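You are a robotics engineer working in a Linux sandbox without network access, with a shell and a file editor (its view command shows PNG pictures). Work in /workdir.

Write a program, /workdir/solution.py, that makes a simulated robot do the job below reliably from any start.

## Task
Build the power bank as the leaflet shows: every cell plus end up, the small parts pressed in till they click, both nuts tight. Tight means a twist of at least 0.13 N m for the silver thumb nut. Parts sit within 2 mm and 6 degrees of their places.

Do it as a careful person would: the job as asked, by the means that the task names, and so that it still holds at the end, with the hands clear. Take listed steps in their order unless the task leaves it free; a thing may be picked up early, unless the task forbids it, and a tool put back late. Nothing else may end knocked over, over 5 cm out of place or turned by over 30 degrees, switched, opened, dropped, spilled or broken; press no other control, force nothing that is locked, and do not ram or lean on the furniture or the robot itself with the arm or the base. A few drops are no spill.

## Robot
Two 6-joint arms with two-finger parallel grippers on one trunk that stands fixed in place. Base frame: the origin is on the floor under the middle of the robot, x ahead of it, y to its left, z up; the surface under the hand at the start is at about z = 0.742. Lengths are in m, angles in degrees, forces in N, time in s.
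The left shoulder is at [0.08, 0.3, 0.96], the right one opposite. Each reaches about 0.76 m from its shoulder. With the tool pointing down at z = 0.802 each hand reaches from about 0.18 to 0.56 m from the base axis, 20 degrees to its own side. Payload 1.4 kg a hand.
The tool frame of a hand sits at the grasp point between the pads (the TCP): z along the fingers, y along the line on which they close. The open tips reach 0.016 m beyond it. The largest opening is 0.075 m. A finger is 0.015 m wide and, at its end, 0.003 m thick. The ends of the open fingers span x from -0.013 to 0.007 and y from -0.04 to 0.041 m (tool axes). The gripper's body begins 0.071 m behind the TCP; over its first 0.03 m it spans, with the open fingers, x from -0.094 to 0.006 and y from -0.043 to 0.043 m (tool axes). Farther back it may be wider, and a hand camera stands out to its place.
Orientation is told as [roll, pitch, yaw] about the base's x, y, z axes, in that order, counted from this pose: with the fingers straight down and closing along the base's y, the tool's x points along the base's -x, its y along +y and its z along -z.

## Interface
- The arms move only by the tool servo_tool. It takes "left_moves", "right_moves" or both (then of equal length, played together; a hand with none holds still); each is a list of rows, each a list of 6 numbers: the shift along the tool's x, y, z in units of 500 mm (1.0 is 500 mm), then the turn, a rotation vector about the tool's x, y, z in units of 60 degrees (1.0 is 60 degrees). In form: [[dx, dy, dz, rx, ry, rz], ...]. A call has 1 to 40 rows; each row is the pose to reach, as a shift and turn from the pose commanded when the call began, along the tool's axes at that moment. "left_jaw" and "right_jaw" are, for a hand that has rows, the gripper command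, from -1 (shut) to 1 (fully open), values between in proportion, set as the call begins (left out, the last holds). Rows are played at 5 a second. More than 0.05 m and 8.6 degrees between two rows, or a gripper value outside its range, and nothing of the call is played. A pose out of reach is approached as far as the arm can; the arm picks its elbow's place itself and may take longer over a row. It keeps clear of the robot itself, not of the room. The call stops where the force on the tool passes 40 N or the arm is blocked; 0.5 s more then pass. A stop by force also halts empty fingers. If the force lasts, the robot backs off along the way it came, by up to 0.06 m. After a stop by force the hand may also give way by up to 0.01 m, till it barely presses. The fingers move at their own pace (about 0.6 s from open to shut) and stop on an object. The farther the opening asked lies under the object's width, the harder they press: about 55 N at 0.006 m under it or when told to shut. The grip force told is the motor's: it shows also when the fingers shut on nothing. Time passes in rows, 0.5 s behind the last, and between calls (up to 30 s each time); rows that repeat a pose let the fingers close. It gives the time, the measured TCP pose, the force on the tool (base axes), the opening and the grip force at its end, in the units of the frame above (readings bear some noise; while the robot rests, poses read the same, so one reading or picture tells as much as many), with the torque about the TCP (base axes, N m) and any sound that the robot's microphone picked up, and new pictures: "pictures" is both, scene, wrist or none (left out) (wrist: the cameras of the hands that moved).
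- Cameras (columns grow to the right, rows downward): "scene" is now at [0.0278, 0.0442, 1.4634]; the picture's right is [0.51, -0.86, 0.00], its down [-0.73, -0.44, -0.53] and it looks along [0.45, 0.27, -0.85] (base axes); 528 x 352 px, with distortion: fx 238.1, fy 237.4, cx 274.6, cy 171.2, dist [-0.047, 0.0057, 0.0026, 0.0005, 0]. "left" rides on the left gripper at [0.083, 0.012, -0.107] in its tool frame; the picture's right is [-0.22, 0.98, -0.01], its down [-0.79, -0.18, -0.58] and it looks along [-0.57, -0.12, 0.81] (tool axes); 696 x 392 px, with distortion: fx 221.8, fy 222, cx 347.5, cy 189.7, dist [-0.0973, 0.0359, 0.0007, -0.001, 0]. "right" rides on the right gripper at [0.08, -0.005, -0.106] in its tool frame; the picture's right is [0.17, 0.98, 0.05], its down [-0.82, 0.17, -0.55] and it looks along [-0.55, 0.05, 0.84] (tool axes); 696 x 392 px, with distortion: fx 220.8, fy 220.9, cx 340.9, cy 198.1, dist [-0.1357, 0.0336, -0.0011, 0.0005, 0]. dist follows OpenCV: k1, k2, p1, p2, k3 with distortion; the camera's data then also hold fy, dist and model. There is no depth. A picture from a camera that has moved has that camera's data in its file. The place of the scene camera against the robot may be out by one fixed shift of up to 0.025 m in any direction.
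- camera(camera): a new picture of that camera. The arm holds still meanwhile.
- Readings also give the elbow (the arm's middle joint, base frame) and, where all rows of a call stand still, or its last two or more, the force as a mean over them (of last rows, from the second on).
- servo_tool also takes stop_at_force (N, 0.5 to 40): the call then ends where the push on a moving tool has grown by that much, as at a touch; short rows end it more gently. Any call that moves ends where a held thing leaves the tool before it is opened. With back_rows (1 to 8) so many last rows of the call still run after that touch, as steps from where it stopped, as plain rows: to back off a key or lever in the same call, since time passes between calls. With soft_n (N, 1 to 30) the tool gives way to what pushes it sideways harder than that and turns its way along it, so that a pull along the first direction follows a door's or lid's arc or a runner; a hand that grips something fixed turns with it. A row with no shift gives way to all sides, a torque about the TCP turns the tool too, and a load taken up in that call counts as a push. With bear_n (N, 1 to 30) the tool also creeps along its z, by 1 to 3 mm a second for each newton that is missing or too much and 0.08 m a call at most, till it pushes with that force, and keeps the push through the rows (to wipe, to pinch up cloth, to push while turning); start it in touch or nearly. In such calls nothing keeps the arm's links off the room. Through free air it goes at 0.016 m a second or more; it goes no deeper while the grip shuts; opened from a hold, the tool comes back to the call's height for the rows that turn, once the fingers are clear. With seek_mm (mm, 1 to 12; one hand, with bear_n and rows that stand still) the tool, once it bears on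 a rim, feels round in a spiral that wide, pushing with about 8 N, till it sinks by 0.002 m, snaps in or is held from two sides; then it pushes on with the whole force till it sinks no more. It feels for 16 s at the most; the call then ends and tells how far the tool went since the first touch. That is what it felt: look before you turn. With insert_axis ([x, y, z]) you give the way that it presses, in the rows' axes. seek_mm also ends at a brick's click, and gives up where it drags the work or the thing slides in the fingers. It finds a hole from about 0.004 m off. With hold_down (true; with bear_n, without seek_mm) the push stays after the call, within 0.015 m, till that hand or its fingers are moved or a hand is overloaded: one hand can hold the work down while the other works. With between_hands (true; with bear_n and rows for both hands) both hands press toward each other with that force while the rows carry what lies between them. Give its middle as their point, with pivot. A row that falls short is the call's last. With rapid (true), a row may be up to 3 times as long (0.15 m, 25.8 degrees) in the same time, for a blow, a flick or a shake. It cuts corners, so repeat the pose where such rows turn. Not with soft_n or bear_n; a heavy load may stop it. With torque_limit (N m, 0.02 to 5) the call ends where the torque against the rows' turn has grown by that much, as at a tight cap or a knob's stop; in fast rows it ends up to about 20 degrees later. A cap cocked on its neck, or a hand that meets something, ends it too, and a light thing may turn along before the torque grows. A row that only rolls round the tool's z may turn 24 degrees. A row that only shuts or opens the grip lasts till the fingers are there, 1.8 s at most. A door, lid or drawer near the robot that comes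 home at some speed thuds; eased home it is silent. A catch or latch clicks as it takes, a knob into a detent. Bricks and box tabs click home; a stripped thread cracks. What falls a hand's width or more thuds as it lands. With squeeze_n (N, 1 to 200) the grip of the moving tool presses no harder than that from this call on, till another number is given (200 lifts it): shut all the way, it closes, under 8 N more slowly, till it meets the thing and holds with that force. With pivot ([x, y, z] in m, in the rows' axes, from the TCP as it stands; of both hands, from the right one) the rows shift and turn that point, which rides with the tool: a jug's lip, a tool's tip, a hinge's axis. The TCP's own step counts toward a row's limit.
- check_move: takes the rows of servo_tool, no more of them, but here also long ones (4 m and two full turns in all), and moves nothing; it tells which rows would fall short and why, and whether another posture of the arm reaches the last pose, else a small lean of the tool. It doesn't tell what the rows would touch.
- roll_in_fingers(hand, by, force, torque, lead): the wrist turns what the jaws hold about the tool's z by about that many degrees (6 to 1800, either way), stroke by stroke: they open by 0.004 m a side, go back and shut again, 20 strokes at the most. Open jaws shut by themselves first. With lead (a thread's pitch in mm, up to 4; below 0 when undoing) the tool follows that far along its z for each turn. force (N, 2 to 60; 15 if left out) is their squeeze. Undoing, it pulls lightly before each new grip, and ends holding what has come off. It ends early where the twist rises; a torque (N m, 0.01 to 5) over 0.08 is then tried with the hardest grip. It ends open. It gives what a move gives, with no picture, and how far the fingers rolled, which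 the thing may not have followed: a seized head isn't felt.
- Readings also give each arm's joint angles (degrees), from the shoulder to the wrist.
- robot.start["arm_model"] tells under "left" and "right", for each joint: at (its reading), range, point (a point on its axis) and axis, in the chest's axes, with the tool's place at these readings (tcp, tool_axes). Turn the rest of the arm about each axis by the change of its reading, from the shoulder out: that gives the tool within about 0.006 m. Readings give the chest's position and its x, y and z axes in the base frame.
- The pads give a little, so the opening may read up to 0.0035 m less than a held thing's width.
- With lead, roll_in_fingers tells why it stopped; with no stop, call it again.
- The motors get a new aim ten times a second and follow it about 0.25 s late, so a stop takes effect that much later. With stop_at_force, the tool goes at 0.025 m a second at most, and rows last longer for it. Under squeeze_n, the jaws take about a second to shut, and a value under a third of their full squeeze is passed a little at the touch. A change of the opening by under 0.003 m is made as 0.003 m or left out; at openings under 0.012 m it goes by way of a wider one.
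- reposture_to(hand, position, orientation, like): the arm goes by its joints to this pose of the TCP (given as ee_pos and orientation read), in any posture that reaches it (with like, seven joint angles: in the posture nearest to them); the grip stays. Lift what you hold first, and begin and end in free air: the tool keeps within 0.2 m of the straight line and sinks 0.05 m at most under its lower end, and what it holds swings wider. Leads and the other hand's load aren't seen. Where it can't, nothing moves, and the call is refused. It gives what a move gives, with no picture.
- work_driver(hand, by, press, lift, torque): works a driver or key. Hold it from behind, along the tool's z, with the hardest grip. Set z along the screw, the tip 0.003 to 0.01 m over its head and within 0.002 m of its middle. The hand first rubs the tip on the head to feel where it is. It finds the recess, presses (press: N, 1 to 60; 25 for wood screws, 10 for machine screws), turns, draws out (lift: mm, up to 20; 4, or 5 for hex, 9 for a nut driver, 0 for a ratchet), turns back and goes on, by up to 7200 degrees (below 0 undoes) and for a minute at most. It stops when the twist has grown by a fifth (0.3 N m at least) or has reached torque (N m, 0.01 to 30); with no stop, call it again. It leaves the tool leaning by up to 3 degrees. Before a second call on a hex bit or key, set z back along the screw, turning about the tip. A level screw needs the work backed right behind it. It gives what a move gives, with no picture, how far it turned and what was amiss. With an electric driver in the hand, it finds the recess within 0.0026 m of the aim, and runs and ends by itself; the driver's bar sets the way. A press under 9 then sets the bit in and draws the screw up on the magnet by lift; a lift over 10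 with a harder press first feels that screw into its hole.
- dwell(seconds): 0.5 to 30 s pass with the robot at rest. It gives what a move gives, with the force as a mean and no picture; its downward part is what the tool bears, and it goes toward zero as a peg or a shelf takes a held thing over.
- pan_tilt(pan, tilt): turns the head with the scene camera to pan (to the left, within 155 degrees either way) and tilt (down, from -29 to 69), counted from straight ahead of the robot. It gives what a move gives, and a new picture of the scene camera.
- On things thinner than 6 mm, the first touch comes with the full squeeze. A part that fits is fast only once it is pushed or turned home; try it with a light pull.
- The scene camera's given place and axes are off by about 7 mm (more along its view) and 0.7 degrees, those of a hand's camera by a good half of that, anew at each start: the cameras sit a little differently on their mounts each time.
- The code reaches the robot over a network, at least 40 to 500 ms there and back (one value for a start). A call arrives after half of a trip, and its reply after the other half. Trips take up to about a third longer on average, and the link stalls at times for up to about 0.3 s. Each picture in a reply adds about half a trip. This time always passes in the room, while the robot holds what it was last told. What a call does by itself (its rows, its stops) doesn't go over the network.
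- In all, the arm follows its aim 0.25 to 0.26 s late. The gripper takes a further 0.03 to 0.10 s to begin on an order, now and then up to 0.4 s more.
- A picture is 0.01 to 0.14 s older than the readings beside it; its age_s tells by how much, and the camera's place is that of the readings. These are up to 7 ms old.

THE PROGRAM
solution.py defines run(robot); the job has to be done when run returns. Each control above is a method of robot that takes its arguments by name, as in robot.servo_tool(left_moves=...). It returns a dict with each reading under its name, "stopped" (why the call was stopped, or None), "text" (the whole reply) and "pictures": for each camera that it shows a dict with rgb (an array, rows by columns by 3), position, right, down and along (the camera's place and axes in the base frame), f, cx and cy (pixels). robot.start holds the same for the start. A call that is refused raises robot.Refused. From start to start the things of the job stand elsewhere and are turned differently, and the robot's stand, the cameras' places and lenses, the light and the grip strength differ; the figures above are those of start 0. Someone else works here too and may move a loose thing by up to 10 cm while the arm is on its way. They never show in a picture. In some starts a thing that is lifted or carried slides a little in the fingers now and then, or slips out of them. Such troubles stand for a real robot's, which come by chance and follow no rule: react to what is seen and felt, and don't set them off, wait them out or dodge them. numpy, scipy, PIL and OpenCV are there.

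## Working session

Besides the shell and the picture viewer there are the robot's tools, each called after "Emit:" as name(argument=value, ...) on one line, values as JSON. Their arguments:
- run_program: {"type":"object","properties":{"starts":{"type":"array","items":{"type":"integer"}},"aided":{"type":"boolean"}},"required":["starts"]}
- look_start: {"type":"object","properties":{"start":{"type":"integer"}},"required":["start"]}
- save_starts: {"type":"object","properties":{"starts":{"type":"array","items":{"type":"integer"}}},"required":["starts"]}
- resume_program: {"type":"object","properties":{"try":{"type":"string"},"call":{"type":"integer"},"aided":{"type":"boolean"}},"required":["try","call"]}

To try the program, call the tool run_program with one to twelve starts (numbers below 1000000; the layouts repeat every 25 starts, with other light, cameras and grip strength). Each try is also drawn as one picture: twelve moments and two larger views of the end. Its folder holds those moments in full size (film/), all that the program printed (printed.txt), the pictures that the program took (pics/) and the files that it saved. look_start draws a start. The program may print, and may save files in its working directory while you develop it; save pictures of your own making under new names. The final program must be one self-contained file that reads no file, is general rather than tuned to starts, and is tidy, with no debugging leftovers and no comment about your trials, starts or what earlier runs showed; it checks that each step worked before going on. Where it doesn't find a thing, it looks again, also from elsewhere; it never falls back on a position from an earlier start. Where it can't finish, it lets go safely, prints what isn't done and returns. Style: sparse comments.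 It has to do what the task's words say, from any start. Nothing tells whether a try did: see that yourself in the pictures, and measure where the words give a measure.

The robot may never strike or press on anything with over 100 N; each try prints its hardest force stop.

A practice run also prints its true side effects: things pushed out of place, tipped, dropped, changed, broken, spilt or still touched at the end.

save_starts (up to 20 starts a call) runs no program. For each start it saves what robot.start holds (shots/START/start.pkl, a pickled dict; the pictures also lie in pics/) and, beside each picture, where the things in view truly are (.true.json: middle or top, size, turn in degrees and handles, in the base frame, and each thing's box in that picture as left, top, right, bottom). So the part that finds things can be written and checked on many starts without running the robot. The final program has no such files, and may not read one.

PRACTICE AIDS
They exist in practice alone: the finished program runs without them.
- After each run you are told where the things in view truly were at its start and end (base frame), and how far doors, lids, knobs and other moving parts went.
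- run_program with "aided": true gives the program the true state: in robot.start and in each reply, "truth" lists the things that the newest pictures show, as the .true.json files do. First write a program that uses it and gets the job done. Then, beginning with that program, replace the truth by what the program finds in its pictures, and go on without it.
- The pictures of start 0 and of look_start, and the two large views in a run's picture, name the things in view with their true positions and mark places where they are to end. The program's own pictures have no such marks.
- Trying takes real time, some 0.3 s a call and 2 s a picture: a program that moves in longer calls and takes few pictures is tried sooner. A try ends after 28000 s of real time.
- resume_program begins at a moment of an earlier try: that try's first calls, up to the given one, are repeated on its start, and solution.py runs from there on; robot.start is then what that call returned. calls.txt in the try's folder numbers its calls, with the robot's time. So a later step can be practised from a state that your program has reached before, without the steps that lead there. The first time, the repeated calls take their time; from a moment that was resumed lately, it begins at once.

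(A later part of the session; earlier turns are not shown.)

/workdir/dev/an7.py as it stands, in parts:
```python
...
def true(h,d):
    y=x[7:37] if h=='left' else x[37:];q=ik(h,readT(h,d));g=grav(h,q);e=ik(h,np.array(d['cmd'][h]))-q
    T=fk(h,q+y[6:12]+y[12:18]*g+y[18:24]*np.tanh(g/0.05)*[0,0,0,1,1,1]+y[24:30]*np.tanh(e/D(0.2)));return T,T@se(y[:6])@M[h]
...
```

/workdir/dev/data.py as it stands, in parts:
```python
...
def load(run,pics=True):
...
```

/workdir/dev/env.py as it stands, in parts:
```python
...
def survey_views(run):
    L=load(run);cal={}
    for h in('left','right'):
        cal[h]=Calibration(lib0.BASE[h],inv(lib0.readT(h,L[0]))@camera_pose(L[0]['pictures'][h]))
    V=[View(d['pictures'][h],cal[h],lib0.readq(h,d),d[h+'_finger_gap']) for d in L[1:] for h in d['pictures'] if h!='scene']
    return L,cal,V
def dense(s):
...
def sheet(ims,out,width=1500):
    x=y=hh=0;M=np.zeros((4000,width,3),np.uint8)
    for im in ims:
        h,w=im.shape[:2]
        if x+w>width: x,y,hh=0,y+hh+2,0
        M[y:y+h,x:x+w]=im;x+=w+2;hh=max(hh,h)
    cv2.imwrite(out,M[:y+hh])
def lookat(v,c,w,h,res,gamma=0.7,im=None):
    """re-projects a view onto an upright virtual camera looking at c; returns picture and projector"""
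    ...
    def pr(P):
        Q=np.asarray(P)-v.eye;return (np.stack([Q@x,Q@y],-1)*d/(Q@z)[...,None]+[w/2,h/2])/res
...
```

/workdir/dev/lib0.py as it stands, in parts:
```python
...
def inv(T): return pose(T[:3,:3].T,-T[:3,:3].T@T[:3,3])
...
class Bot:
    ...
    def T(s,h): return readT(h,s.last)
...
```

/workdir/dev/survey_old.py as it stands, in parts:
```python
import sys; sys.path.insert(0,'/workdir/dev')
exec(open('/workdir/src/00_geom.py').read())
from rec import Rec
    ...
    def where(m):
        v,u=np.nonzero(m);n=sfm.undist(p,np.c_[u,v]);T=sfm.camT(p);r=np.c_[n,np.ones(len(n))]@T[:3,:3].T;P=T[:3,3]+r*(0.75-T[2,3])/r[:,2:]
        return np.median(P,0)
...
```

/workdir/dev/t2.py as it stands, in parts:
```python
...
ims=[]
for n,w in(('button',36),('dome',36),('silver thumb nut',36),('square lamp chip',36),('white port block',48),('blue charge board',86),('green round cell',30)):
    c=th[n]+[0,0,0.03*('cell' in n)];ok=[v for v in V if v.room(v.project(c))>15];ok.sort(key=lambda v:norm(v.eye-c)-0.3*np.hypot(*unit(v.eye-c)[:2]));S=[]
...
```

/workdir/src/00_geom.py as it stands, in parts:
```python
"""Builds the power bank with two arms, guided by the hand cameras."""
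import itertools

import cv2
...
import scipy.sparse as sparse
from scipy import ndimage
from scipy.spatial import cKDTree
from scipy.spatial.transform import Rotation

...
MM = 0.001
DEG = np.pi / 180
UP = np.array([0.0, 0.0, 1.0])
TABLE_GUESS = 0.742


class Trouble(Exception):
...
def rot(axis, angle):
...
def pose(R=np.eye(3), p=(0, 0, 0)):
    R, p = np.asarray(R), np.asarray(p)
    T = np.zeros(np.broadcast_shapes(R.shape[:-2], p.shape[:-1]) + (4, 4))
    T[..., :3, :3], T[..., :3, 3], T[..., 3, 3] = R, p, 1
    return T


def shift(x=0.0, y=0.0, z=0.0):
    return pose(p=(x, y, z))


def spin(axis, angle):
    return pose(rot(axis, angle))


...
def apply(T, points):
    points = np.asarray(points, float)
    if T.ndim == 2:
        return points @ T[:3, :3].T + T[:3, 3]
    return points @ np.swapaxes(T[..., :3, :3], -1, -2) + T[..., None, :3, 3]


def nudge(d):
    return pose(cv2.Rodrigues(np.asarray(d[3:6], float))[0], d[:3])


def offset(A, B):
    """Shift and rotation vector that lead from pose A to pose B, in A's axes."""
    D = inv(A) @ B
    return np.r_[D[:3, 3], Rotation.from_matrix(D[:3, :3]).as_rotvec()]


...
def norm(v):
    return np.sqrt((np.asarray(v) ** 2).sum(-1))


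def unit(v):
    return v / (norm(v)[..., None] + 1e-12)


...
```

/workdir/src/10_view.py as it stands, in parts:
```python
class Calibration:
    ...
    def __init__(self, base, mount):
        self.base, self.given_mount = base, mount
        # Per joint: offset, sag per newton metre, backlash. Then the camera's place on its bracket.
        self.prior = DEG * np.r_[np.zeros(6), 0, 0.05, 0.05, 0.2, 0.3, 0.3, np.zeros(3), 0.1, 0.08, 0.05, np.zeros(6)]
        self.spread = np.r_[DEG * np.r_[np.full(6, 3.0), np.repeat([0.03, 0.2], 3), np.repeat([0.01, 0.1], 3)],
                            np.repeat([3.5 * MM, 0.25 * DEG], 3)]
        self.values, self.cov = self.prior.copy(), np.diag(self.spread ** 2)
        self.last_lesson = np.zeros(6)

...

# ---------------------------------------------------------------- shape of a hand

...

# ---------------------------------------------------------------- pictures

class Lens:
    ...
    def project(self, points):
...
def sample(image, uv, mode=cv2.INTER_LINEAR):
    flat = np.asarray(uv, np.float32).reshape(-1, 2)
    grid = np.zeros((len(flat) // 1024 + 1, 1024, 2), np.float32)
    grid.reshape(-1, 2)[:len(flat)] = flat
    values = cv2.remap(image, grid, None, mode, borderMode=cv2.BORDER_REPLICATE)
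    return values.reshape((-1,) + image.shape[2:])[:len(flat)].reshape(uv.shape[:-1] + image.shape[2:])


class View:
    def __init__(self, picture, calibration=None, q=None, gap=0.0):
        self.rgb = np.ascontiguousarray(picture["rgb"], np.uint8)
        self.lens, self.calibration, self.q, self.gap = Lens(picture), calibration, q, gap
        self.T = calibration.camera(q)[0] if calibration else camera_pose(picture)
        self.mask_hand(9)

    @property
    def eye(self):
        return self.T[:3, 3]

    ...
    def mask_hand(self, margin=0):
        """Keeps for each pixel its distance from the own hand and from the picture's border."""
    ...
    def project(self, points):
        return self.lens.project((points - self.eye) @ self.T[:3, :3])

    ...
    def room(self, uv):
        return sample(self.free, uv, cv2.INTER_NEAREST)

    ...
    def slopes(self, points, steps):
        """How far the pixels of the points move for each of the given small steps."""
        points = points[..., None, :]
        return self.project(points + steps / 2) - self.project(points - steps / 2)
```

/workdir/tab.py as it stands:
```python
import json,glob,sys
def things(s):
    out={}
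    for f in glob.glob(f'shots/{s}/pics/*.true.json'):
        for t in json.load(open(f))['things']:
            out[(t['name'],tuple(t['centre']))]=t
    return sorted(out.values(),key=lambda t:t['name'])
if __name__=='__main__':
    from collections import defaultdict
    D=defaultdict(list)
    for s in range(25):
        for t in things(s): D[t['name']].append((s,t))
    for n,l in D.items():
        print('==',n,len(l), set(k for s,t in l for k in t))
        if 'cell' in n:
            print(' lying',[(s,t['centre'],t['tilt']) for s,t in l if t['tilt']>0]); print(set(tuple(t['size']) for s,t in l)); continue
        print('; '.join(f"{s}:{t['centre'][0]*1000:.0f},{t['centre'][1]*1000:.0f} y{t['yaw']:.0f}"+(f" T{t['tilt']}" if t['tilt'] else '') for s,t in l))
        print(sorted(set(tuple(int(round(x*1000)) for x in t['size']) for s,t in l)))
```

View /workdir/v/a.png

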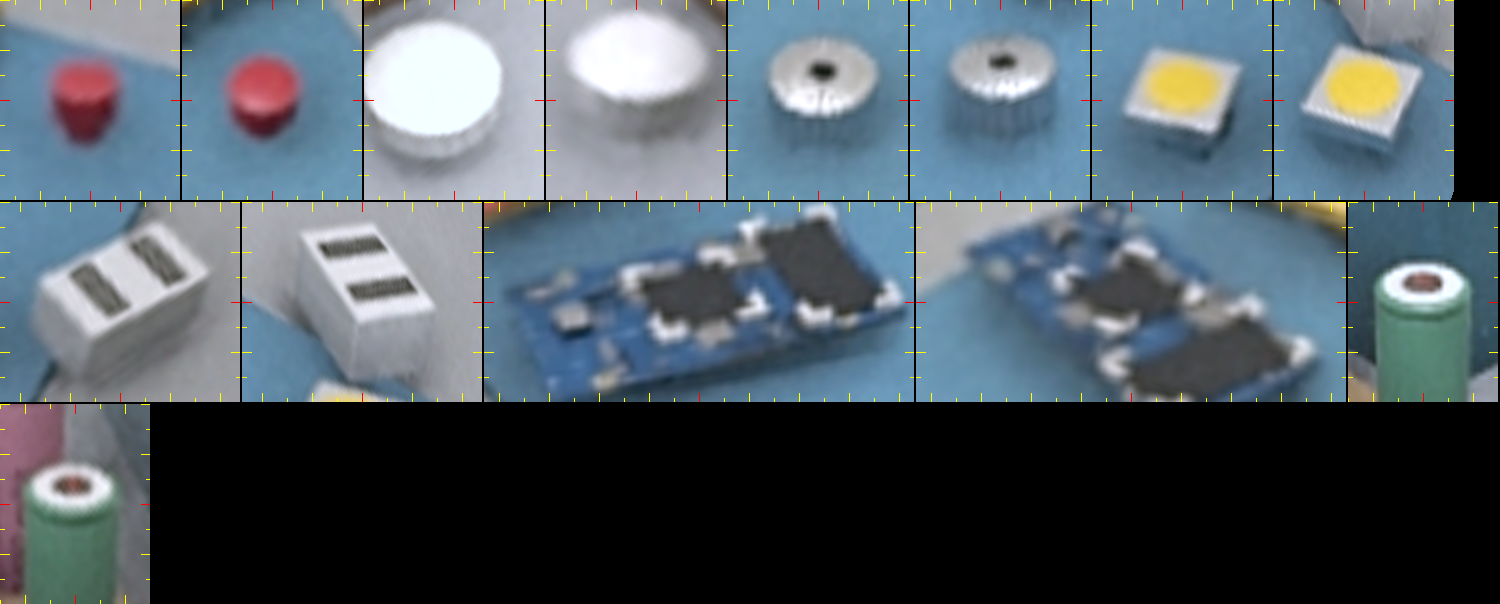

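```bash
cd /workdir && cat > src/05_shape.py <<'EOF'


# ---------------------------------------------------------------- shapes

def corners(low, high):
    return np.array(list(itertools.product(*zip(low, high))))


def compass(count):
    angles = np.arange(count) * 2 * np.pi / count
    return np.c_[np.cos(angles), np.sin(angles), 0 * angles]


FACES = np.r_[compass(16), [UP, -UP]]


class Shape:
    """Edges, coloured spots and solid blocks of a part, given in millimetres about its underside."""

    def __init__(self, name):
        self.name, self.scale = name, MM
        self.edges, self.spots, self.blocks = np.zeros((0, 8)), {}, np.zeros((0, 7))
        self.tags = []  # dev

    def rim(self, z, w, h=None, r=0.0, at=(0, 0), weight=1.0):
        """A level rectangle with rounded corners, or a circle where only w is given."""
        h, r = (w, w / 2) if h is None else (h, r)
        step = np.clip((w + h) / 30, 1.5, 3.5)
        for k in range(4):
            a, b = np.roll([w / 2 - r, h / 2 - r], k)
            side, bend = ((np.arange(n) + 0.5) / max(n, 1) for n in (int(2 * b / step), round(r * np.pi / 2 / step)))
            angle, y = np.r_[0 * side, bend * np.pi / 2], np.r_[(2 * side - 1) * (b - 0.5), 0 * bend + b]
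            out = np.c_[np.cos(angle), np.sin(angle), 0 * y] @ rot(2, k * np.pi / 2).T
            points = np.c_[0 * y + a, y, 0 * y] @ rot(2, k * np.pi / 2).T + r * out + (*at, z)
            self.edges = np.r_[self.edges, np.c_[points, np.cross(UP, out), 0 * y, 0 * y + weight]]
        self.tags += [("rim", z, w, h, *at)] * (len(self.edges) - len(self.tags))  # dev
        return self

    def line(self, a, b, radius=0.0, weight=1.0):
        """A straight edge, or both outlines of a rod."""
        a, b = np.array(a, float), np.array(b, float)
        count = int(np.clip(norm(b - a) / 1.5, 2, 16))
        points = a + (b - a) * ((np.arange(count) + 0.5) / count)[:, None]
        for side in {radius, -radius}:
            self.edges = np.r_[self.edges, np.c_[points, np.tile([*unit(b - a), side, weight], (count, 1))]]
        self.tags += [("line", *a.tolist(), *b.tolist(), radius)] * (len(self.edges) - len(self.tags))  # dev
        return self

    def solid(self, low, high, w, h=None, at=(0, 0)):
        block = [*at, (low + high) / 2, w / 2, (h or w) / 2, (high - low) / 2, 0 if h else w / 2]
        self.blocks = np.r_[self.blocks, [block]]
        return self

    def block(self, low, high, w, h=None, at=(0, 0), weights=(1.0, 0.5, 0.5)):
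        """A box or a cylinder; the weights tell how plain its top, sides and bottom are to see."""
        top, sides, bottom = weights
        self.solid(low, high, w, h, at).rim(high, w, h, at=at, weight=top).rim(low, w, h, at=at, weight=bottom)
        for x, y in at + (corners((-w, -h), (w, h)) / 2 if h else np.zeros((1, 2))):
            self.line((x, y, low), (x, y, high), 0 if h else w / 2, sides)
        return self

    def paint(self, colour, xs, ys, zs):
        self.spots[colour] = np.r_[self.spots.get(colour, np.zeros((0, 3))), list(itertools.product(xs, ys, zs))]
        return self

    def bounds(self):
        centres, halves = self.blocks[:, :3] * self.scale, self.blocks[:, 3:6] * self.scale
        return (centres - halves).min(0), (centres + halves).max(0)

    def planes(self, T):
        blocks = self.blocks * self.scale
        round_by = blocks[:, 6:] * (1 - abs(FACES).sum(1))
        normals = FACES @ T[:3, :3].T
        depth = apply(T, blocks[:, :3]) @ normals.T + blocks[:, 3:6] @ abs(FACES).T + round_by
        return np.concatenate([np.broadcast_to(normals, depth.shape + (3,)), depth[..., None]], -1)

    def distance(self, T, points):
        blocks = self.blocks * self.scale
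        d = abs(apply(inv(T), points)[..., None, :] - blocks[:, :3]) - blocks[:, 3:6]
        x, y = d[..., 0] + blocks[:, 6], d[..., 1] + blocks[:, 6]
        flat = np.hypot(np.maximum(x, 0), np.maximum(y, 0)) + np.minimum(np.maximum(x, y), 0) - blocks[:, 6]
        outside = np.hypot(np.maximum(flat, 0), np.maximum(d[..., 2], 0))
        return (outside + np.minimum(np.maximum(flat, d[..., 2]), 0)).min(-1)


STUDS = (-49.0, 0.0), (49.0, 0.0)
POCKETS = [(x, y) for y in (10.5, -10.5) for x in (-31.5, -10.5, 10.5, 31.5)]
BUTTON_AT, LAMP_AT, PORT_AT = (-26.0, 0.0), (-2.0, 0.0), (24.0, 0.0)


def make_shapes():
    shapes = {name: Shape(name) for name in ("holder", "pink cell", "green cell", "contact plate", "charge board",
                                             "lamp chip", "port block", "sleeve", "top plate", "nut", "button", "dome")}
    holder = shapes["holder"].block(20, 23, 111, 49, weights=(1, 0, 0)).block(0, 20, 116, 54, weights=(0.5, 0.5, 0.5))
    holder.block(-4, 0, 165, 92, weights=(0.5, 0, 0.5))
    holder.line((-20, -27.5, 12), (20, -27.5, 12)).line((-20, -27.5, 18), (20, -27.5, 18))
    holder.paint("yellow", (-15, -5, 5, 15), [-27.5], [15]).paint("black", range(-42, 43, 21), (-19, 0, 19), [23])
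    holder.paint("wood", (-74, 74), (-38, 0, 38), [0]).paint("wood", (-25, 0, 25), [-38], [0])
    for at in POCKETS:
        holder.rim(23, 19, 19, 6.5, at)
    for at in STUDS:
        holder.block(23, 105, 4, at=at, weights=(0.5, 1, 0))
        holder.solid(0, 8, 23, 10, (1.11 * at[0], -33)).solid(0, 8, 9, 40, (1.3 * at[0], -10))
    for colour in ("pink", "green"):
        cell = shapes[colour + " cell"].block(0, 65, 18, weights=(0.5, 1, 1)).rim(65, 7.5)
        cell.paint(colour, [0], [0], range(8, 48, 6)).paint("white", (-4.2, 4.2), (-4.2, 4.2), [65])
    plate = shapes["contact plate"].block(0, 4, 106, 44).line((42.5, -21, 4), (42.5, 21, 4))
    plate.paint("yellow", (-42, -20, 0, 20, 36), (-18, 0, 18), [4]).paint("red", [48], (-17, -12, -7, 7, 12, 17), [4])
    for side, at in zip((-1, 1), STUDS):
        plate.rim(4, 5.5, at=at).rim(4, 80, 9, at=(0, 10.5 * side))
    board = shapes["charge board"].block(0, 4, 70, 36, weights=(0.7, 0, 0.5))
    board.rim(4, 18, 18, at=LAMP_AT).rim(4, 16, 30, at=PORT_AT)
    board.paint("black", (-6, 2), (-4, 4), [4]).paint("black", (21, 27), (-10, 0, 10), [4])
    board.paint("blue", (-32, -17), (-10, 0, 10), [4]).paint("blue", (-12, -2, 8), (-15, 15), [4])
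    chip = shapes["lamp chip"].block(0, 5, 18, 18).rim(5.5, 14)
    chip.paint("yellow", (-3, 0, 3), (-3, 0, 3), [5.5])
    port = shapes["port block"].block(0, 15, 16, 30)
    port.paint("white", (-5, 0, 5), (-12.5, 0, 12.5), [15]).paint("black", (-3.5, 0, 3.5), (-6.5, 6.5), [15])
    for y in (-6.5, 6.5):
        port.rim(15, 12, 5, at=(0, y))
    sleeve = shapes["sleeve"].rim(70, 116, 54).rim(70, 112, 50, weight=0.5).rim(0, 116, 54)
    for x, y in corners((-58, -27), (58, 27)):
        sleeve.line((x, y, 0), (x, y, 70))
    for side in (-1, 1):
        sleeve.solid(0, 70, 116, 2, (0, 26 * side)).solid(0, 70, 2, 54, (57 * side, 0))
    sleeve.paint("teal", (-50, -17, 17, 50), (-20, 20), (10, 35, 60))
    top = shapes["top plate"].block(0, 6, 116, 54, weights=(1, 0.5, 1))
    top.rim(6, 8, at=BUTTON_AT).rim(6, 20, at=LAMP_AT).rim(6, 18.5, 32.5, at=PORT_AT)
    top.paint("black", (-52, -38, -24, 40, 52), (-21, -10, 10, 21), [6])
    for at in STUDS:
        top.rim(6, 5.5, at=at)
    nut = shapes["nut"].block(4, 13, 20, weights=(1, 0.4, 0.3)).solid(0, 4, 12).rim(13, 4.5, weight=2)
    nut.paint("white", (-4.5, 4.5), (-4.5, 4.5), [13]).paint("black", [0], [0], [13])
    button = shapes["button"].block(7, 13, 12, weights=(1, 1, 0.5)).block(0, 7, 7, weights=(0, 1, 1))
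    button.paint("red", (-3, 0, 3), (-3, 0, 3), [11])
    dome = shapes["dome"].block(8, 13, 24, weights=(1, 0.5, 0.3)).block(0, 8, 19, weights=(0, 0.5, 0.5)).solid(13, 17, 12)
    dome.paint("white", (-6, 0, 6), (-6, 0, 6), [14])
    return shapes


class Thing:
    def __init__(self, shape, T):
        self.shape, self.T, self.cov = shape, T, None

    def __repr__(self):
        return self.shape.name

    @property
    def middle(self):
        return apply(self.T, np.mean(self.shape.bounds(), 0))

    def doubt(self, flat, height, tilt, turn):
        """Sets how far the pose may be off, in millimetres and degrees about the vertical."""
        R = np.kron(np.eye(2), self.T[:3, :3])
        self.cov = R.T @ np.diag(np.r_[MM * np.array([flat, flat, height]), DEG * np.array([tilt, tilt, turn])] ** 2) @ R
        return self


# Sections through a finger along the tool's z: z, back x, front x, thickness.
FINGER = MM * np.array([[16, -5, 6.5, 2.5], [0, -20, 6.5, 4.5], [-21, -40, 6.5, 10], [-31, -50, 6.5, 13],
                        [-44, -70, 6.5, 17], [-52, -92, 6.5, 19], [-72, -92, 6.5, 20]])
PALM = MM * np.array([[[-96, -45, -105], [8, 45, -70]], [[-75, -45, -72], [-10, 45, -60]],
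                      [[-80, -36, -200], [-8, 36, -105]]])


def hand_hulls(gap):
    """The palm and the fingers as six-sided solids, each given by its corners."""
    hulls = [corners(*box)[[0, 2, 4, 6, 1, 3, 5, 7]] for box in PALM]
    for side in (-1, 1):
        rings = [corners((back, side * gap / 2, z), (front, side * (gap / 2 + thick), z))[::2]
                 for z, back, front, thick in FINGER]
        hulls += [np.r_[a, b] for a, b in zip(rings, rings[1:])]
    return np.array(hulls)


def hull_planes(hulls):
    a, b, c = hulls[:, [[0, 4, 0, 2, 0, 1], [1, 5, 1, 3, 2, 3], [2, 6, 4, 6, 4, 5]]].swapaxes(0, 1)
    normals = unit(np.cross(b - a, c - a))
    normals *= np.sign(((a - hulls.mean(1, keepdims=True)) * normals).sum(-1, keepdims=True))
    return np.tile(np.concatenate([normals, (normals * a).sum(-1, keepdims=True)], -1), (1, 3, 1))


def hidden(eye, points, planes):
    """Which points lie behind one of the convex solids."""
    if not len(planes):
        return np.zeros(len(points), bool)
    inside = planes[..., 3] - np.einsum("nk,spk->nsp", points, planes[..., :3], optimize=True)
    slope = inside - (planes[..., 3] - planes[..., :3] @ eye)
    cut = inside / np.where(slope == 0, 1e-12, slope)
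    return (np.where(slope < 0, cut, 0).max(-1) < np.minimum(np.where(slope < 0, 1, cut).min(-1), 1)).any(-1)
EOF
python - <<'EOF'
import re
s=open('/workdir/src/10_view.py').read()
a=s.index('# ---------------------------------------------------------------- shape of a hand');b=s.index('# ---------------------------------------------------------------- pictures')
cal=s[:a].rstrip('\n')+'\n'
open('/workdir/src/02_calib.py','w').write(cal)
open('/workdir/src/10_view.py','w').write('\n\n'+s[b:])
EOF
cat > dev/t3.py <<'EOF'
from env import *
from tab import things
# colour statistics at truth places in the start pictures
import json
D={}
for s in list(range(26))+[28,47,53,1003,50003]:
    st=pickle.load(open(f'shots/{s}/start.pkl','rb'))
    for c in('left','right'):
        p=st['pictures'][c];v=View(p);G=np.array([(x,y,0.74) for x in np.arange(.3,.6,.01) for y in np.arange(-.3,.5,.01)]);uv=v.project(G);k=(v.room(uv)>0)&(uv[:,1]<170);w=np.median(sample(v.rgb,uv[k]),0)
        D.setdefault('table',[]).append(w)
        for t in json.load(open(f'shots/{s}/pics/000_{c}.true.json'))['things']:
            l,tp,r,b=t['box'];a=v.rgb[max(tp,0):b,max(l,0):r].reshape(-1,3)/w
            if len(a): D.setdefault(t['name'],[]).append(a)
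print(np.percentile(D.pop('table'),[0,50,100],axis=0))
ims=[]
for n,l in D.items():
    a=np.log(np.concatenate(l)+0.06);x=a[:,0]-a[:,1];y=(a[:,0]+a[:,1])/2-a[:,2]
    h=np.histogram2d(-y,x,100,[[-2,2],[-2,2]])[0];im=cv2.resize(cv2.applyColorMap((np.log1p(h)/np.log1p(h.max())*255).astype(np.uint8),cv2.COLORMAP_INFERNO),None,fx=2.4,fy=2.4,interpolation=0)
    for k in range(0,240,60): im[k,::4]=im[::4,k]=160
    cv2.putText(im,n,(2,12),0,.45,(255,255,255));ims.append(im)
sheet(ims,'v/a.png')
EOF
python dev/t3.py
```

```text
Traceback (most recent call last):
  File "/workdir/dev/t3.py", line 12, in <module>
    l,tp,r,b=t['box'];a=v.rgb[max(tp,0):b,max(l,0):r].reshape(-1,3)/w
             ~^^^^^^^
KeyError: 'box'
```

View /workdir/v/a.png

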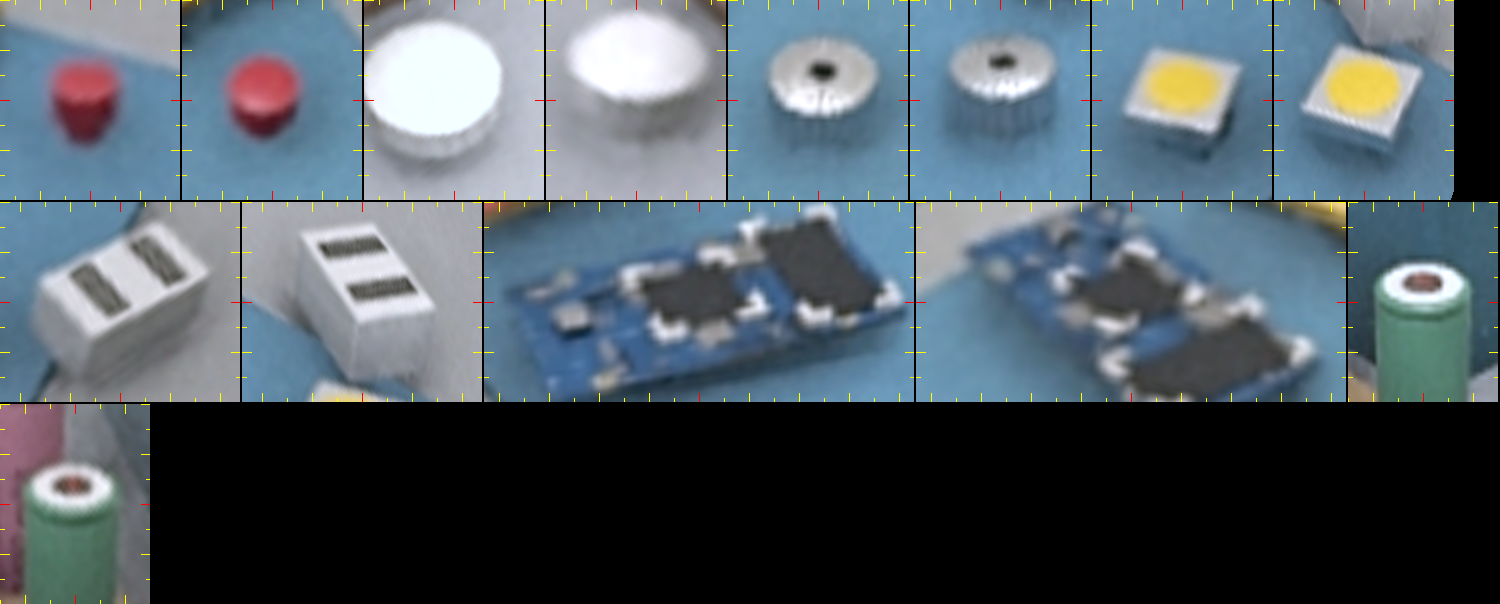

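```bash
cd /workdir && rm v/a.png; sed -i "s/l,tp,r,b=t\['box'\]/l,tp,r,b=t.get('box',(0,0,0,0))/" dev/t3.py && python dev/t3.py
```

```text
[[116.  107.   91. ]
 [158.5 154.  155.5]
 [216.5 207.  214. ]]
```

View /workdir/v/a.png

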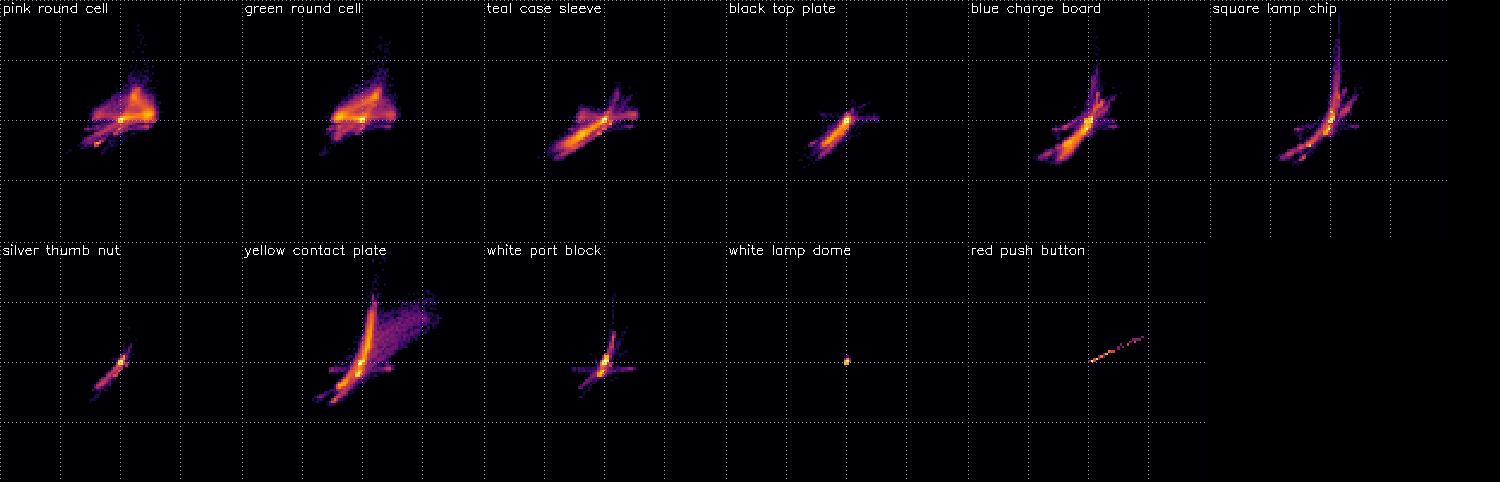

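```bash
cd /workdir && cat > src/25_fit.py <<'EOF'


# ---------------------------------------------------------------- fitting shapes to pictures

def nudges(twists):
    return pose(Rotation.from_rotvec(twists[:, 3:]).as_matrix(), twists[:, :3])


def blockers(view, thing, others):
    """The solids of all that may stand between the camera and the thing."""
    sight, planes = thing.middle - view.eye, [view.hands]
    for other in others:
        along = np.clip((other.middle - view.eye) @ sight / (sight @ sight), 0, 1)
        if other is not thing and norm(view.eye + along * sight - other.middle) < other.radius + along * thing.radius:
            planes.append(other.shape.planes(other.T) - [0, 0, 0, 0.3 * MM])
    return np.concatenate(planes)


def outline(view, thing, others):
    """The edge points that the view should show, in the thing's frame, with their directions and weights."""
    edges = thing.shape.edges[thing.shape.edges[:, 7] > 0]
    points, tangents = edges[:, :3] * thing.shape.scale, edges[:, 3:6]
    eye = apply(inv(thing.T), view.eye)
    points = points + edges[:, 6:7] * thing.shape.scale * unit(np.cross(tangents, eye - points))
    world = apply(thing.T, points)
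    k = np.flatnonzero((view.room(view.project(world)) > 2) & (abs((unit(eye - points) * tangents).sum(1)) < 0.97))
    planes = np.r_[thing.shape.planes(thing.T) - [0, 0, 0, 0.3 * MM], blockers(view, thing, others)]
    k = k[~hidden(view.eye, world[k], planes)]
    return points[k], tangents[k], edges[k, 7]


def across(view, T, points, tangents):
    uv = view.project(apply(T, points))
    along = unit(view.project(apply(T, points + 0.2 * MM * tangents)) - uv)
    return uv, along[..., ::-1] * [1, -1]


def edge_offsets(view, T, points, tangents, reach):
    """For each edge point: its pixel, the normal there, and how far along it the picture's edge lies."""
    uv, normals = across(view, T, points, tangents)
    along, steps = normals[:, ::-1] * [1, -1], np.arange(-reach - 1, reach + 1.1, 0.5)
    taps = uv[:, None, None] + steps[:, None, None] * normals[:, None, None] + [[-1], [0], [1]] * along[:, None, None]
    colours = sample(view.tone, taps, cv2.INTER_CUBIC)
    profile = colours.mean(2)
    slope = norm(profile[:, 2:] - profile[:, :-2])
    before, peak, after, steps = slope[:, :-2], slope[:, 1:-1], slope[:, 2:], steps[2:-2]
    contrast = peak / (profile[:, 2:-2].mean(2) + 0.25)
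    valid = (peak > before) & (peak >= after) & (contrast > 0.03)
    valid &= peak > 0.7 * norm(colours[:, 2:-2, 2] - colours[:, 2:-2, 0])
    # A picture's edge belongs to the nearest of the shape's edges.
    apart = points - points[:, None]
    lengthwise = (apart * tangents[:, None]).sum(-1)
    gaps = uv @ normals.T - (uv * normals).sum(1)
    beside = ((abs(uv @ along.T - (uv * along).sum(1)) < 2.5).T & (abs(normals @ normals.T) > 0.9)
              & (norm(apart) ** 2 - lengthwise ** 2 > (0.9 * MM) ** 2))
    left, right = (np.where(beside & (side * gaps.T > 0), side * gaps.T, 99).min(1, initial=99) for side in (-1, 1))
    merit = valid * contrast / (contrast + 0.1) * np.exp(-(steps / reach) ** 2)
    merit *= (steps > -left[:, None] / 2) & (steps < right[:, None] / 2)
    k = np.arange(len(uv)), merit.argmax(1)
    found = steps[k[1]] + 0.25 * (after[k] - before[k]) / np.maximum(2 * peak[k] - after[k] - before[k], 1e-6)
    sureness = (merit[k] > 0) * contrast[k] / (contrast[k] + 0.06)
    return uv, normals, np.where(merit[k] > 0, found, 0), sureness, np.clip(np.minimum(left, right) / 2 - 0.8, 0.05, 1)


def fit(things, views, others=(), reaches=(3, 2, 1.5), loose_views=False, rescale=False):
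    """Moves the things, and the views if they are loose, within their doubt till the edges agree."""
    bodies = list(things) + (list(views) if loose_views else [])
    starts, size = [body.T for body in bodies], 6 * len(bodies)
    prior = linalg.block_diag(*[np.linalg.inv(body.cov) for body in bodies], 1e3 if rescale else 1e14)
    for reach in reaches:
        groups = []
        for thing, view in itertools.product(things, views):
            points, tangents, weights = outline(view, thing, {*others, *things})
            if len(points) > 3:
                uv, normals, found, sureness, plain = edge_offsets(view, thing.T, points, tangents, reach)
                groups.append((thing, view, points / thing.shape.scale, uv + normals * found[:, None], normals,
                               weights * plain, sureness))
        for _ in range(3):
            H = prior.copy()
            g = prior @ np.r_[np.concatenate([offset(start, body.T) for start, body in zip(starts, bodies)]), 0]
            tally = {thing: np.array([0, 1e-9]) for thing in things}
            for thing, view, points, goals, normals, weights, sureness in groups:
                world = apply(thing.T, points * thing.shape.scale)
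                error = ((view.project(world) - goals) * normals).sum(1)
                pull = (view.slopes(world, MM * np.eye(3)) @ normals[..., None])[..., 0] / MM
                J = np.zeros((len(error), size + 1))
                J[:, -1] = (pull * (world - thing.T[:3, 3])).sum(1)
                for body, sign in ((thing, 1), (view, -1))[:1 + loose_views]:
                    own, k = sign * pull @ body.T[:3, :3], 6 * bodies.index(body)
                    J[:, k:k + 6] = np.c_[own, np.cross(apply(inv(body.T), world), own)]
                w = weights * sureness / (1 + (3 * error / reach) ** 2)
                w /= 0.25 ** 2 * (1 + w.sum() / 40)
                H, g = H + (J.T * w) @ J, g + (J.T * w) @ error
                tally[thing] += (weights * (sureness > 0) * (abs(error) < 0.8)).sum(), weights.sum()
            step = -np.linalg.solve(H, g)
            for body, twist in zip(bodies, step[:size].reshape(-1, 6)):
                body.T = body.T @ nudge(twist)
            for shape in {thing.shape for thing in things} if rescale else ():
                shape.scale *= 1 + step[-1]
    for k, thing in enumerate(things):
        thing.agreement, thing.seen = tally[thing][0] / tally[thing][1], tally[thing][1]
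        thing.scatter = np.sqrt(np.diag(np.linalg.inv(H))[6 * k:6 * k + 6])


def likeness(thing, views, others):
    """A function that rates poses near the thing's present one by edges and colours."""
    sights = []
    for view in views:
        planes, spots = blockers(view, thing, others), {}
        for colour, points in thing.shape.spots.items():
            world = apply(thing.T, points * thing.shape.scale)
            shown = (view.room(view.project(world)) > 0) & ~hidden(view.eye, world, planes)
            if shown.any():
                spots[colour] = points[shown] * thing.shape.scale
        points, tangents, weights = outline(view, thing, others)
        few = np.s_[::len(points) // 90 + 1]
        sights.append((view, points[few], tangents[few], weights[few], spots))

    def rate(poses, slack):
        edges, colours, counts = np.zeros(len(poses)), np.zeros(len(poses)), np.array([8.0, 1.0])
        for view, points, tangents, weights, spots in sights:
            uv, normals = across(view, poses, points, tangents)
            x, y = normals[..., 0], normals[..., 1]
            field = sample(view.edge_field(slack * view.lens.f[0] / norm(thing.middle - view.eye)), uv)
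            edges += np.clip(field[..., 0] * (x * x - y * y) + field[..., 1] * 2 * x * y, 0, 1) @ weights
            counts[0] += weights.sum()
            for colour, points in spots.items():
                colours += view.shows(colour, view.project(apply(poses, points))).sum(1)
                counts[1] += len(points)
        return edges / counts[0] * (0.25 + 0.75 * colours / counts[1])

    return rate


def search(thing, views, others=(), count=200):
    """Finds the best pose within the thing's doubt, from coarse to fine, and returns its rating."""
    rate, root = likeness(thing, views, others), np.linalg.cholesky(thing.cov)
    slack = max(norm(root[:3]).max(), 0.7 * thing.radius * norm(root[3:]).max())
    best, spread = np.zeros((1, 6)), 1.0
    while True:
        trials = np.r_[best, best[RANDOM.integers(len(best), size=count)] + spread * RANDOM.normal(size=(count, 6))]
        ratings = rate(thing.T @ nudges(trials @ root.T), 0.6 * slack * spread)
        best = trials[np.argsort(0.003 * norm(trials) ** 2 - ratings)[:count // 20]]
        spread *= 0.55
        if slack * spread < 0.3 * MM:
            break
    thing.T = thing.T @ nudge(root @ best[0])
    return rate(thing.T[None], 0)[0]


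def best_views(views, thing, count):
    box = apply(thing.T, corners(*thing.shape.bounds()))
    worth = np.array([(view.room(view.project(box)) > 0).mean() ** 2 * view.lens.f[0] / norm(view.eye - thing.middle)
                      for view in views])
    ways, chosen = unit(np.array([view.eye for view in views]) - thing.middle), []
    while len(chosen) < count and worth.max() > 0:
        chosen.append(views[worth.argmax()])
        worth = worth * np.minimum(norm(ways - ways[worth.argmax()]) / 0.6, 1) ** 0.3
    return chosen
EOF
python - <<'EOF'
s=open('/workdir/src/00_geom.py').read()
s=s.replace("from scipy import ndimage\nfrom scipy.spatial import cKDTree\n","from scipy import linalg\n").replace("import itertools\n","import functools\nimport itertools\n").replace("TABLE_GUESS = 0.742\n","TABLE_GUESS = 0.742\nRANDOM = np.random.default_rng(0)\n")
open('/workdir/src/00_geom.py','w').write(s)
s=open('/workdir/src/05_shape.py').read()
s=s.replace('''    def doubt(self''','''    @property
    def radius(self):
        return norm(np.subtract(*self.shape.bounds())) / 2

    def doubt(self''')
open('/workdir/src/05_shape.py','w').write(s)
s=open('/workdir/src/02_calib.py').read()
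s=s.replace("self.last_lesson = np.zeros(6)","self.last_lesson, self.white = np.zeros(6), np.full(3, 150.0)")
open('/workdir/src/02_calib.py','w').write(s)
s=open('/workdir/src/10_view.py').read()
s=s.replace('''class View:
''','''# Ranges of hue, saturation and lightness, with the table as the measure of grey.
COLOURS = {"pink": (-25, 28, 0.22, 0.85, 0.3, 2), "green": (145, 197, 0.2, 0.8, 0.25, 2),
           "teal": (195, 235, 0.3, 2, 0.05, 0.7), "mat": (200, 250, 0.3, 2, 0.5, 2), "blue": (205, 265, 0.3, 2, 0.15, 1),
           "yellow": (68, 100, 0.5, 4, 0.5, 3), "red": (10, 50, 0.62, 4, 0.25, 3), "wood": (40, 78, 0.25, 0.9, 0.35, 1.4),
           "black": (-90, 270, 0, 0.35, 0, 0.6), "white": (-90, 270, 0, 0.25, 0.75, 9)}


class View:
''')
s=s.replace("        self.mask_hand(9)\n","        self.hands = np.zeros((0, len(FACES), 4))\n        self.mask_hand(9)\n")
s+='''
    @property
    @functools.lru_cache(12)
    def tone(self):
        return cv2.GaussianBlur(self.rgb / self.calibration.white.astype("f"), (0, 0), 0.5)

    @functools.cached_property
    def colours(self):
        red, green, blue = np.log(self.tone + 0.06).transpose(2, 0, 1)
        saturation, hue = cv2.cartToPolar(red - green, (red + green) / 2 - blue, angleInDegrees=True)
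        values = np.dstack([(hue + 90) % 360 - 90, saturation, self.tone.max(2)])
        masks = {name: cv2.inRange(values, np.float32(span[::2]), np.float32(span[1::2])) > 0
                 for name, span in COLOURS.items()}
        masks["white"] &= cv2.morphologyEx(green, cv2.MORPH_TOPHAT, np.ones((45, 45))) > 0.12
        return sum(mask.astype(np.uint16) << k for k, mask in enumerate(masks.values()))

    def shows(self, colour, uv):
        return sample(self.colours, uv, cv2.INTER_NEAREST) >> list(COLOURS).index(colour) & 1

    def edge_field(self, blur):
        """Nearness to edges, as vectors of twice their angle."""
        return self.blurred_edges(2 ** int(np.clip(np.round(np.log2(blur + 0.1)), 0, 3)))

    @functools.lru_cache(20)
    def blurred_edges(self, blur):
        if blur > 1:
            return cv2.GaussianBlur(self.blurred_edges(1), (0, 0), (blur ** 2 - 1) ** 0.5) * blur ** 0.85
        dx, dy = (cv2.Scharr(self.tone, cv2.CV_32F, a, 1 - a, scale=1 / 32) for a in (1, 0))
        field = np.dstack([cv2.transform(a, np.ones((1, 3))) for a in (dx * dx - dy * dy, 2 * dx * dy)])
        power, angle = cv2.cartToPolar(field[..., 0], field[..., 1])
        contrast = np.sqrt(power) / (cv2.transform(self.tone, np.ones((1, 3)) / 3) + 0.25)
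        ridge = cv2.Canny(*(a.astype(np.int16) for a in cv2.polarToCart(5000 * np.sqrt(power), angle / 2)), 1, 1, L2gradient=True)
        field *= ((ridge > 0) * (self.free > 1) * np.clip((contrast - 0.03) / 0.08, 0, 1) / (power + 1e-9))[..., None]
        return cv2.GaussianBlur(field, (0, 0), 1) * 2.5


def balance_white(views, level):
    grid = np.array(list(itertools.product(np.arange(0.3, 0.65, 0.01), np.arange(-0.4, 0.55, 0.01), [level])))
    for calibration in {view.calibration for view in views}:
        pixels = [(view, view.project(grid)) for view in views if view.calibration is calibration]
        colours = np.concatenate([sample(view.rgb, uv[view.room(uv) > 0]) for view, uv in pixels]) + 1.0
        grey = norm(unit(colours) - np.median(unit(colours), axis=0)) < 0.04
        calibration.white = np.median(colours[grey], axis=0)
'''
open('/workdir/src/10_view.py','w').write(s)
EOF
cat >> dev/env.py <<'EOF'
NAMES={'black top plate':'top plate','blue charge board':'charge board','green round cell':'green cell','pink round cell':'pink cell','silver thumb nut':'nut','square lamp chip':'lamp chip','teal case sleeve':'sleeve','white port block':'port block','yellow contact plate':'contact plate','white lamp dome':'dome','red push button':'button'}
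def show(v,things,others=(),px=240,gamma=0.7,w=None,c=None,aspect=0.8):
    t=things[0];w=w or 2.3*t.radius;im,pr=lookat(v,t.middle if c is None else c,w,w*aspect,w/px,gamma)
    for t,col in zip(things,[(0,0,255),(0,255,0),(255,0,255)]*9):
        for u in pr(apply(t.T,outline(v,t,{*others,*things})[0])):
            if 0<=u[0]<im.shape[1]-1 and 0<=u[1]<im.shape[0]-1: im[int(u[1]):int(u[1])+2,int(u[0]):int(u[0])+2]=col
    return im
def measure(pairs,others):
    """pairs: (thing, views); prints corrections of each rim and line"""
    sh=pairs[0][0].shape;E=sh.edges.copy();ids={t:i for i,t in enumerate(dict.fromkeys(sh.tags))};sh.edges[:,7]=np.where(E[:,7]>0,[ids[t]+1 for t in sh.tags],0);R={}
    for thing,views in pairs:
        for v in views:
            P,Tn,W=outline(v,thing,others)
            if len(P)<4: continue
            uv,n,f,su,pl=edge_offsets(v,thing.T,P,Tn,2.5);pull=(v.slopes(apply(thing.T,P),sh.scale*thing.T[:3,:3].T)@n[...,None])[...,0]
            for t,i in ids.items():
                k=W==i+1;p=P[k]/sh.scale
                if t[0]=='rim': o=np.cross(Tn[k],UP);J=np.c_[pull[k],(pull[k]*o)[:,:2]/2]
                else: o=unit(np.cross(Tn[k],np.cross(p-t[1:4],Tn[k])))*(t[7]>0);J=np.c_[pull[k],(pull[k]*o).sum(1)/2,0*f[k]]
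                R.setdefault(t,[]).append(np.c_[J,f[k],(su*pl)[k],pl[k]])
    sh.edges=E
    for t,a in R.items():
        a=np.concatenate(a);x=np.zeros(5)
        if a[:,6].sum()<5: continue
        for it in range(15): r=a[:,5]-a[:,:5]@x;w=a[:,6]/(1+(r/0.4)**2);x=np.linalg.solve((a[:,:5].T*w)@a[:,:5]+0.3*np.eye(5),(a[:,:5].T*w)@a[:,5])
        print(' ',t[0],*[f'{z:g}' for z in t[1:]],'|',*[f'{z:.1f}' for z in x],'ok %.2f'%(a[abs(r)<.5,6].sum()/a[:,7].sum()))
EOF
cat > dev/t2.py <<'EOF'
from env import *
from tab import things
L,cal,V=dense('007_start2');balance_white(V,0.723)
for v in V: v.mask_hand(1)
H0=pose(rot(2,-105*DEG),[0.488,0.043,0]);X=H0@shift(-.0112,-.003,-0.0085)@spin(2,1.3*DEG)@inv(H0)
S=make_shapes()
for s in S.values(): s.scale=1.043*MM
TH=[Thing(S[NAMES[t['name']]],X@pose(rot(2,t['yaw']*DEG),[*t['centre'][:2],t['foot_top_z'][0]])) for t in things(2)]
TH+=[Thing(S['holder'],X@H0@shift(z=0.7395)),Thing(S['button'],shift(.572,-.232,.726)),Thing(S['dome'],shift(.412,.08,.723))]
ims=[]
for t in TH:
    T0=t.T;t0=time.time();W=best_views(V,t,6);r=search(t.doubt(4,3,8 if 'port' in t.shape.name else 0.3,3),W,TH);t1=time.time();t.doubt(4,3,5 if t.radius>.018 else 1,3);fit([t],best_views(V,t,25),TH)
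    print(t,'%.2f %.2f'%(r,t.agreement),t.T[:3,3]/MM,(t.T-T0)[:3,3]/MM,t.T[:2,2]/DEG,'%.1f %.1f'%(t1-t0,time.time()-t1))
    if t is [a for a in TH if a.shape is t.shape][0]: ims.append(show(W[0],[t],TH,370 if t.radius>0.035 else 180))
sheet(sorted(ims,key=lambda a:-len(a)),'v/a.png');pickle.dump([(t.shape.name,t.T) for t in TH],open('dev/th2.pkl','wb'))
EOF
rm v/a.png; python dev/t2.py
```

```text
top plate 0.64 0.84 [645.64 108.05 733.23] [-1.19 -0.17 -1.27] [ 0.59 -0.13] 0.3 0.7
charge board 0.47 0.73 [ 497.53 -115.1   734.52] [-0.3  -0.88  0.02] [0.41 0.9 ] 0.3 0.5
green cell 0.45 0.60 [476.3  209.36 729.62] [-1.18 -0.03  2.12] [ 0.7  -0.11] 0.2 0.4
green cell 0.48 0.64 [501.61 255.44 729.24] [-0.85  0.47  1.74] [ 0.77 -0.29] 0.1 0.4
green cell 0.65 0.88 [485.95 319.1  725.17] [-1.06  0.46  2.67] [ 0.38 -0.61] 0.1 0.4
green cell 0.53 0.64 [547.28 229.66 728.47] [-1.75 -0.36  0.97] [0.86 0.13] 0.1 0.3
pink cell 0.47 0.64 [572.43 275.35 728.01] [-1.58 -0.26  0.51] [1.03 0.3 ] 0.1 0.4
pink cell 0.44 0.61 [521.62 183.84 728.6 ] [-1.44 -0.58  1.1 ] [1.21 0.08] 0.1 0.4
pink cell 0.70 0.91 [390.04 249.64 726.39] [-1.52  0.18  3.89] [ 0.75 -0.58] 0.2 0.3
pink cell 0.42 0.64 [597.64 321.41 727.79] [-1.34  0.22  0.29] [1.06 0.15] 0.1 0.4
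nut 0.52 0.83 [552.92 143.56 722.64] [-0.09  0.47  0.14] [-2.09 -2.76] 0.1 0.4
nut 0.70 0.91 [ 471.49 -192.92  727.71] [-0.1  -1.08  1.21] [-0.61  0.57] 0.2 0.3
lamp chip 0.69 0.79 [ 492.74 -242.35  735.61] [-0.    0.02  1.11] [0.3  0.15] 0.2 0.4
sleeve 0.62 0.79 [664.52 287.61 720.71] [-1.26  0.93 -1.79] [1.47 0.46] 0.1 0.6
port block 0.48 0.80 [ 513.53 -275.62  726.23] [0.   1.3  3.73] [-0.56 -9.98] 0.1 0.4
contact plate 0.70 0.88 [ 573.65 -146.51  734.4 ] [ 0.09 -1.   -0.1 ] [ 0.77 -0.09] 0.1 0.7
holder 0.66 0.84 [487.62  54.6  731.47] [-0.38  0.01  0.47] [ 1.11 -0.03] 0.2 3.5
button 0.65 0.83 [ 570.54 -231.47  727.28] [-1.46  0.53  1.28] [-1.54  0.59] 0.1 0.3
dome 0.65 0.77 [415.88  82.83 727.21] [3.88 2.83 4.21] [-4.97 -0.68] 0.2 0.4
```

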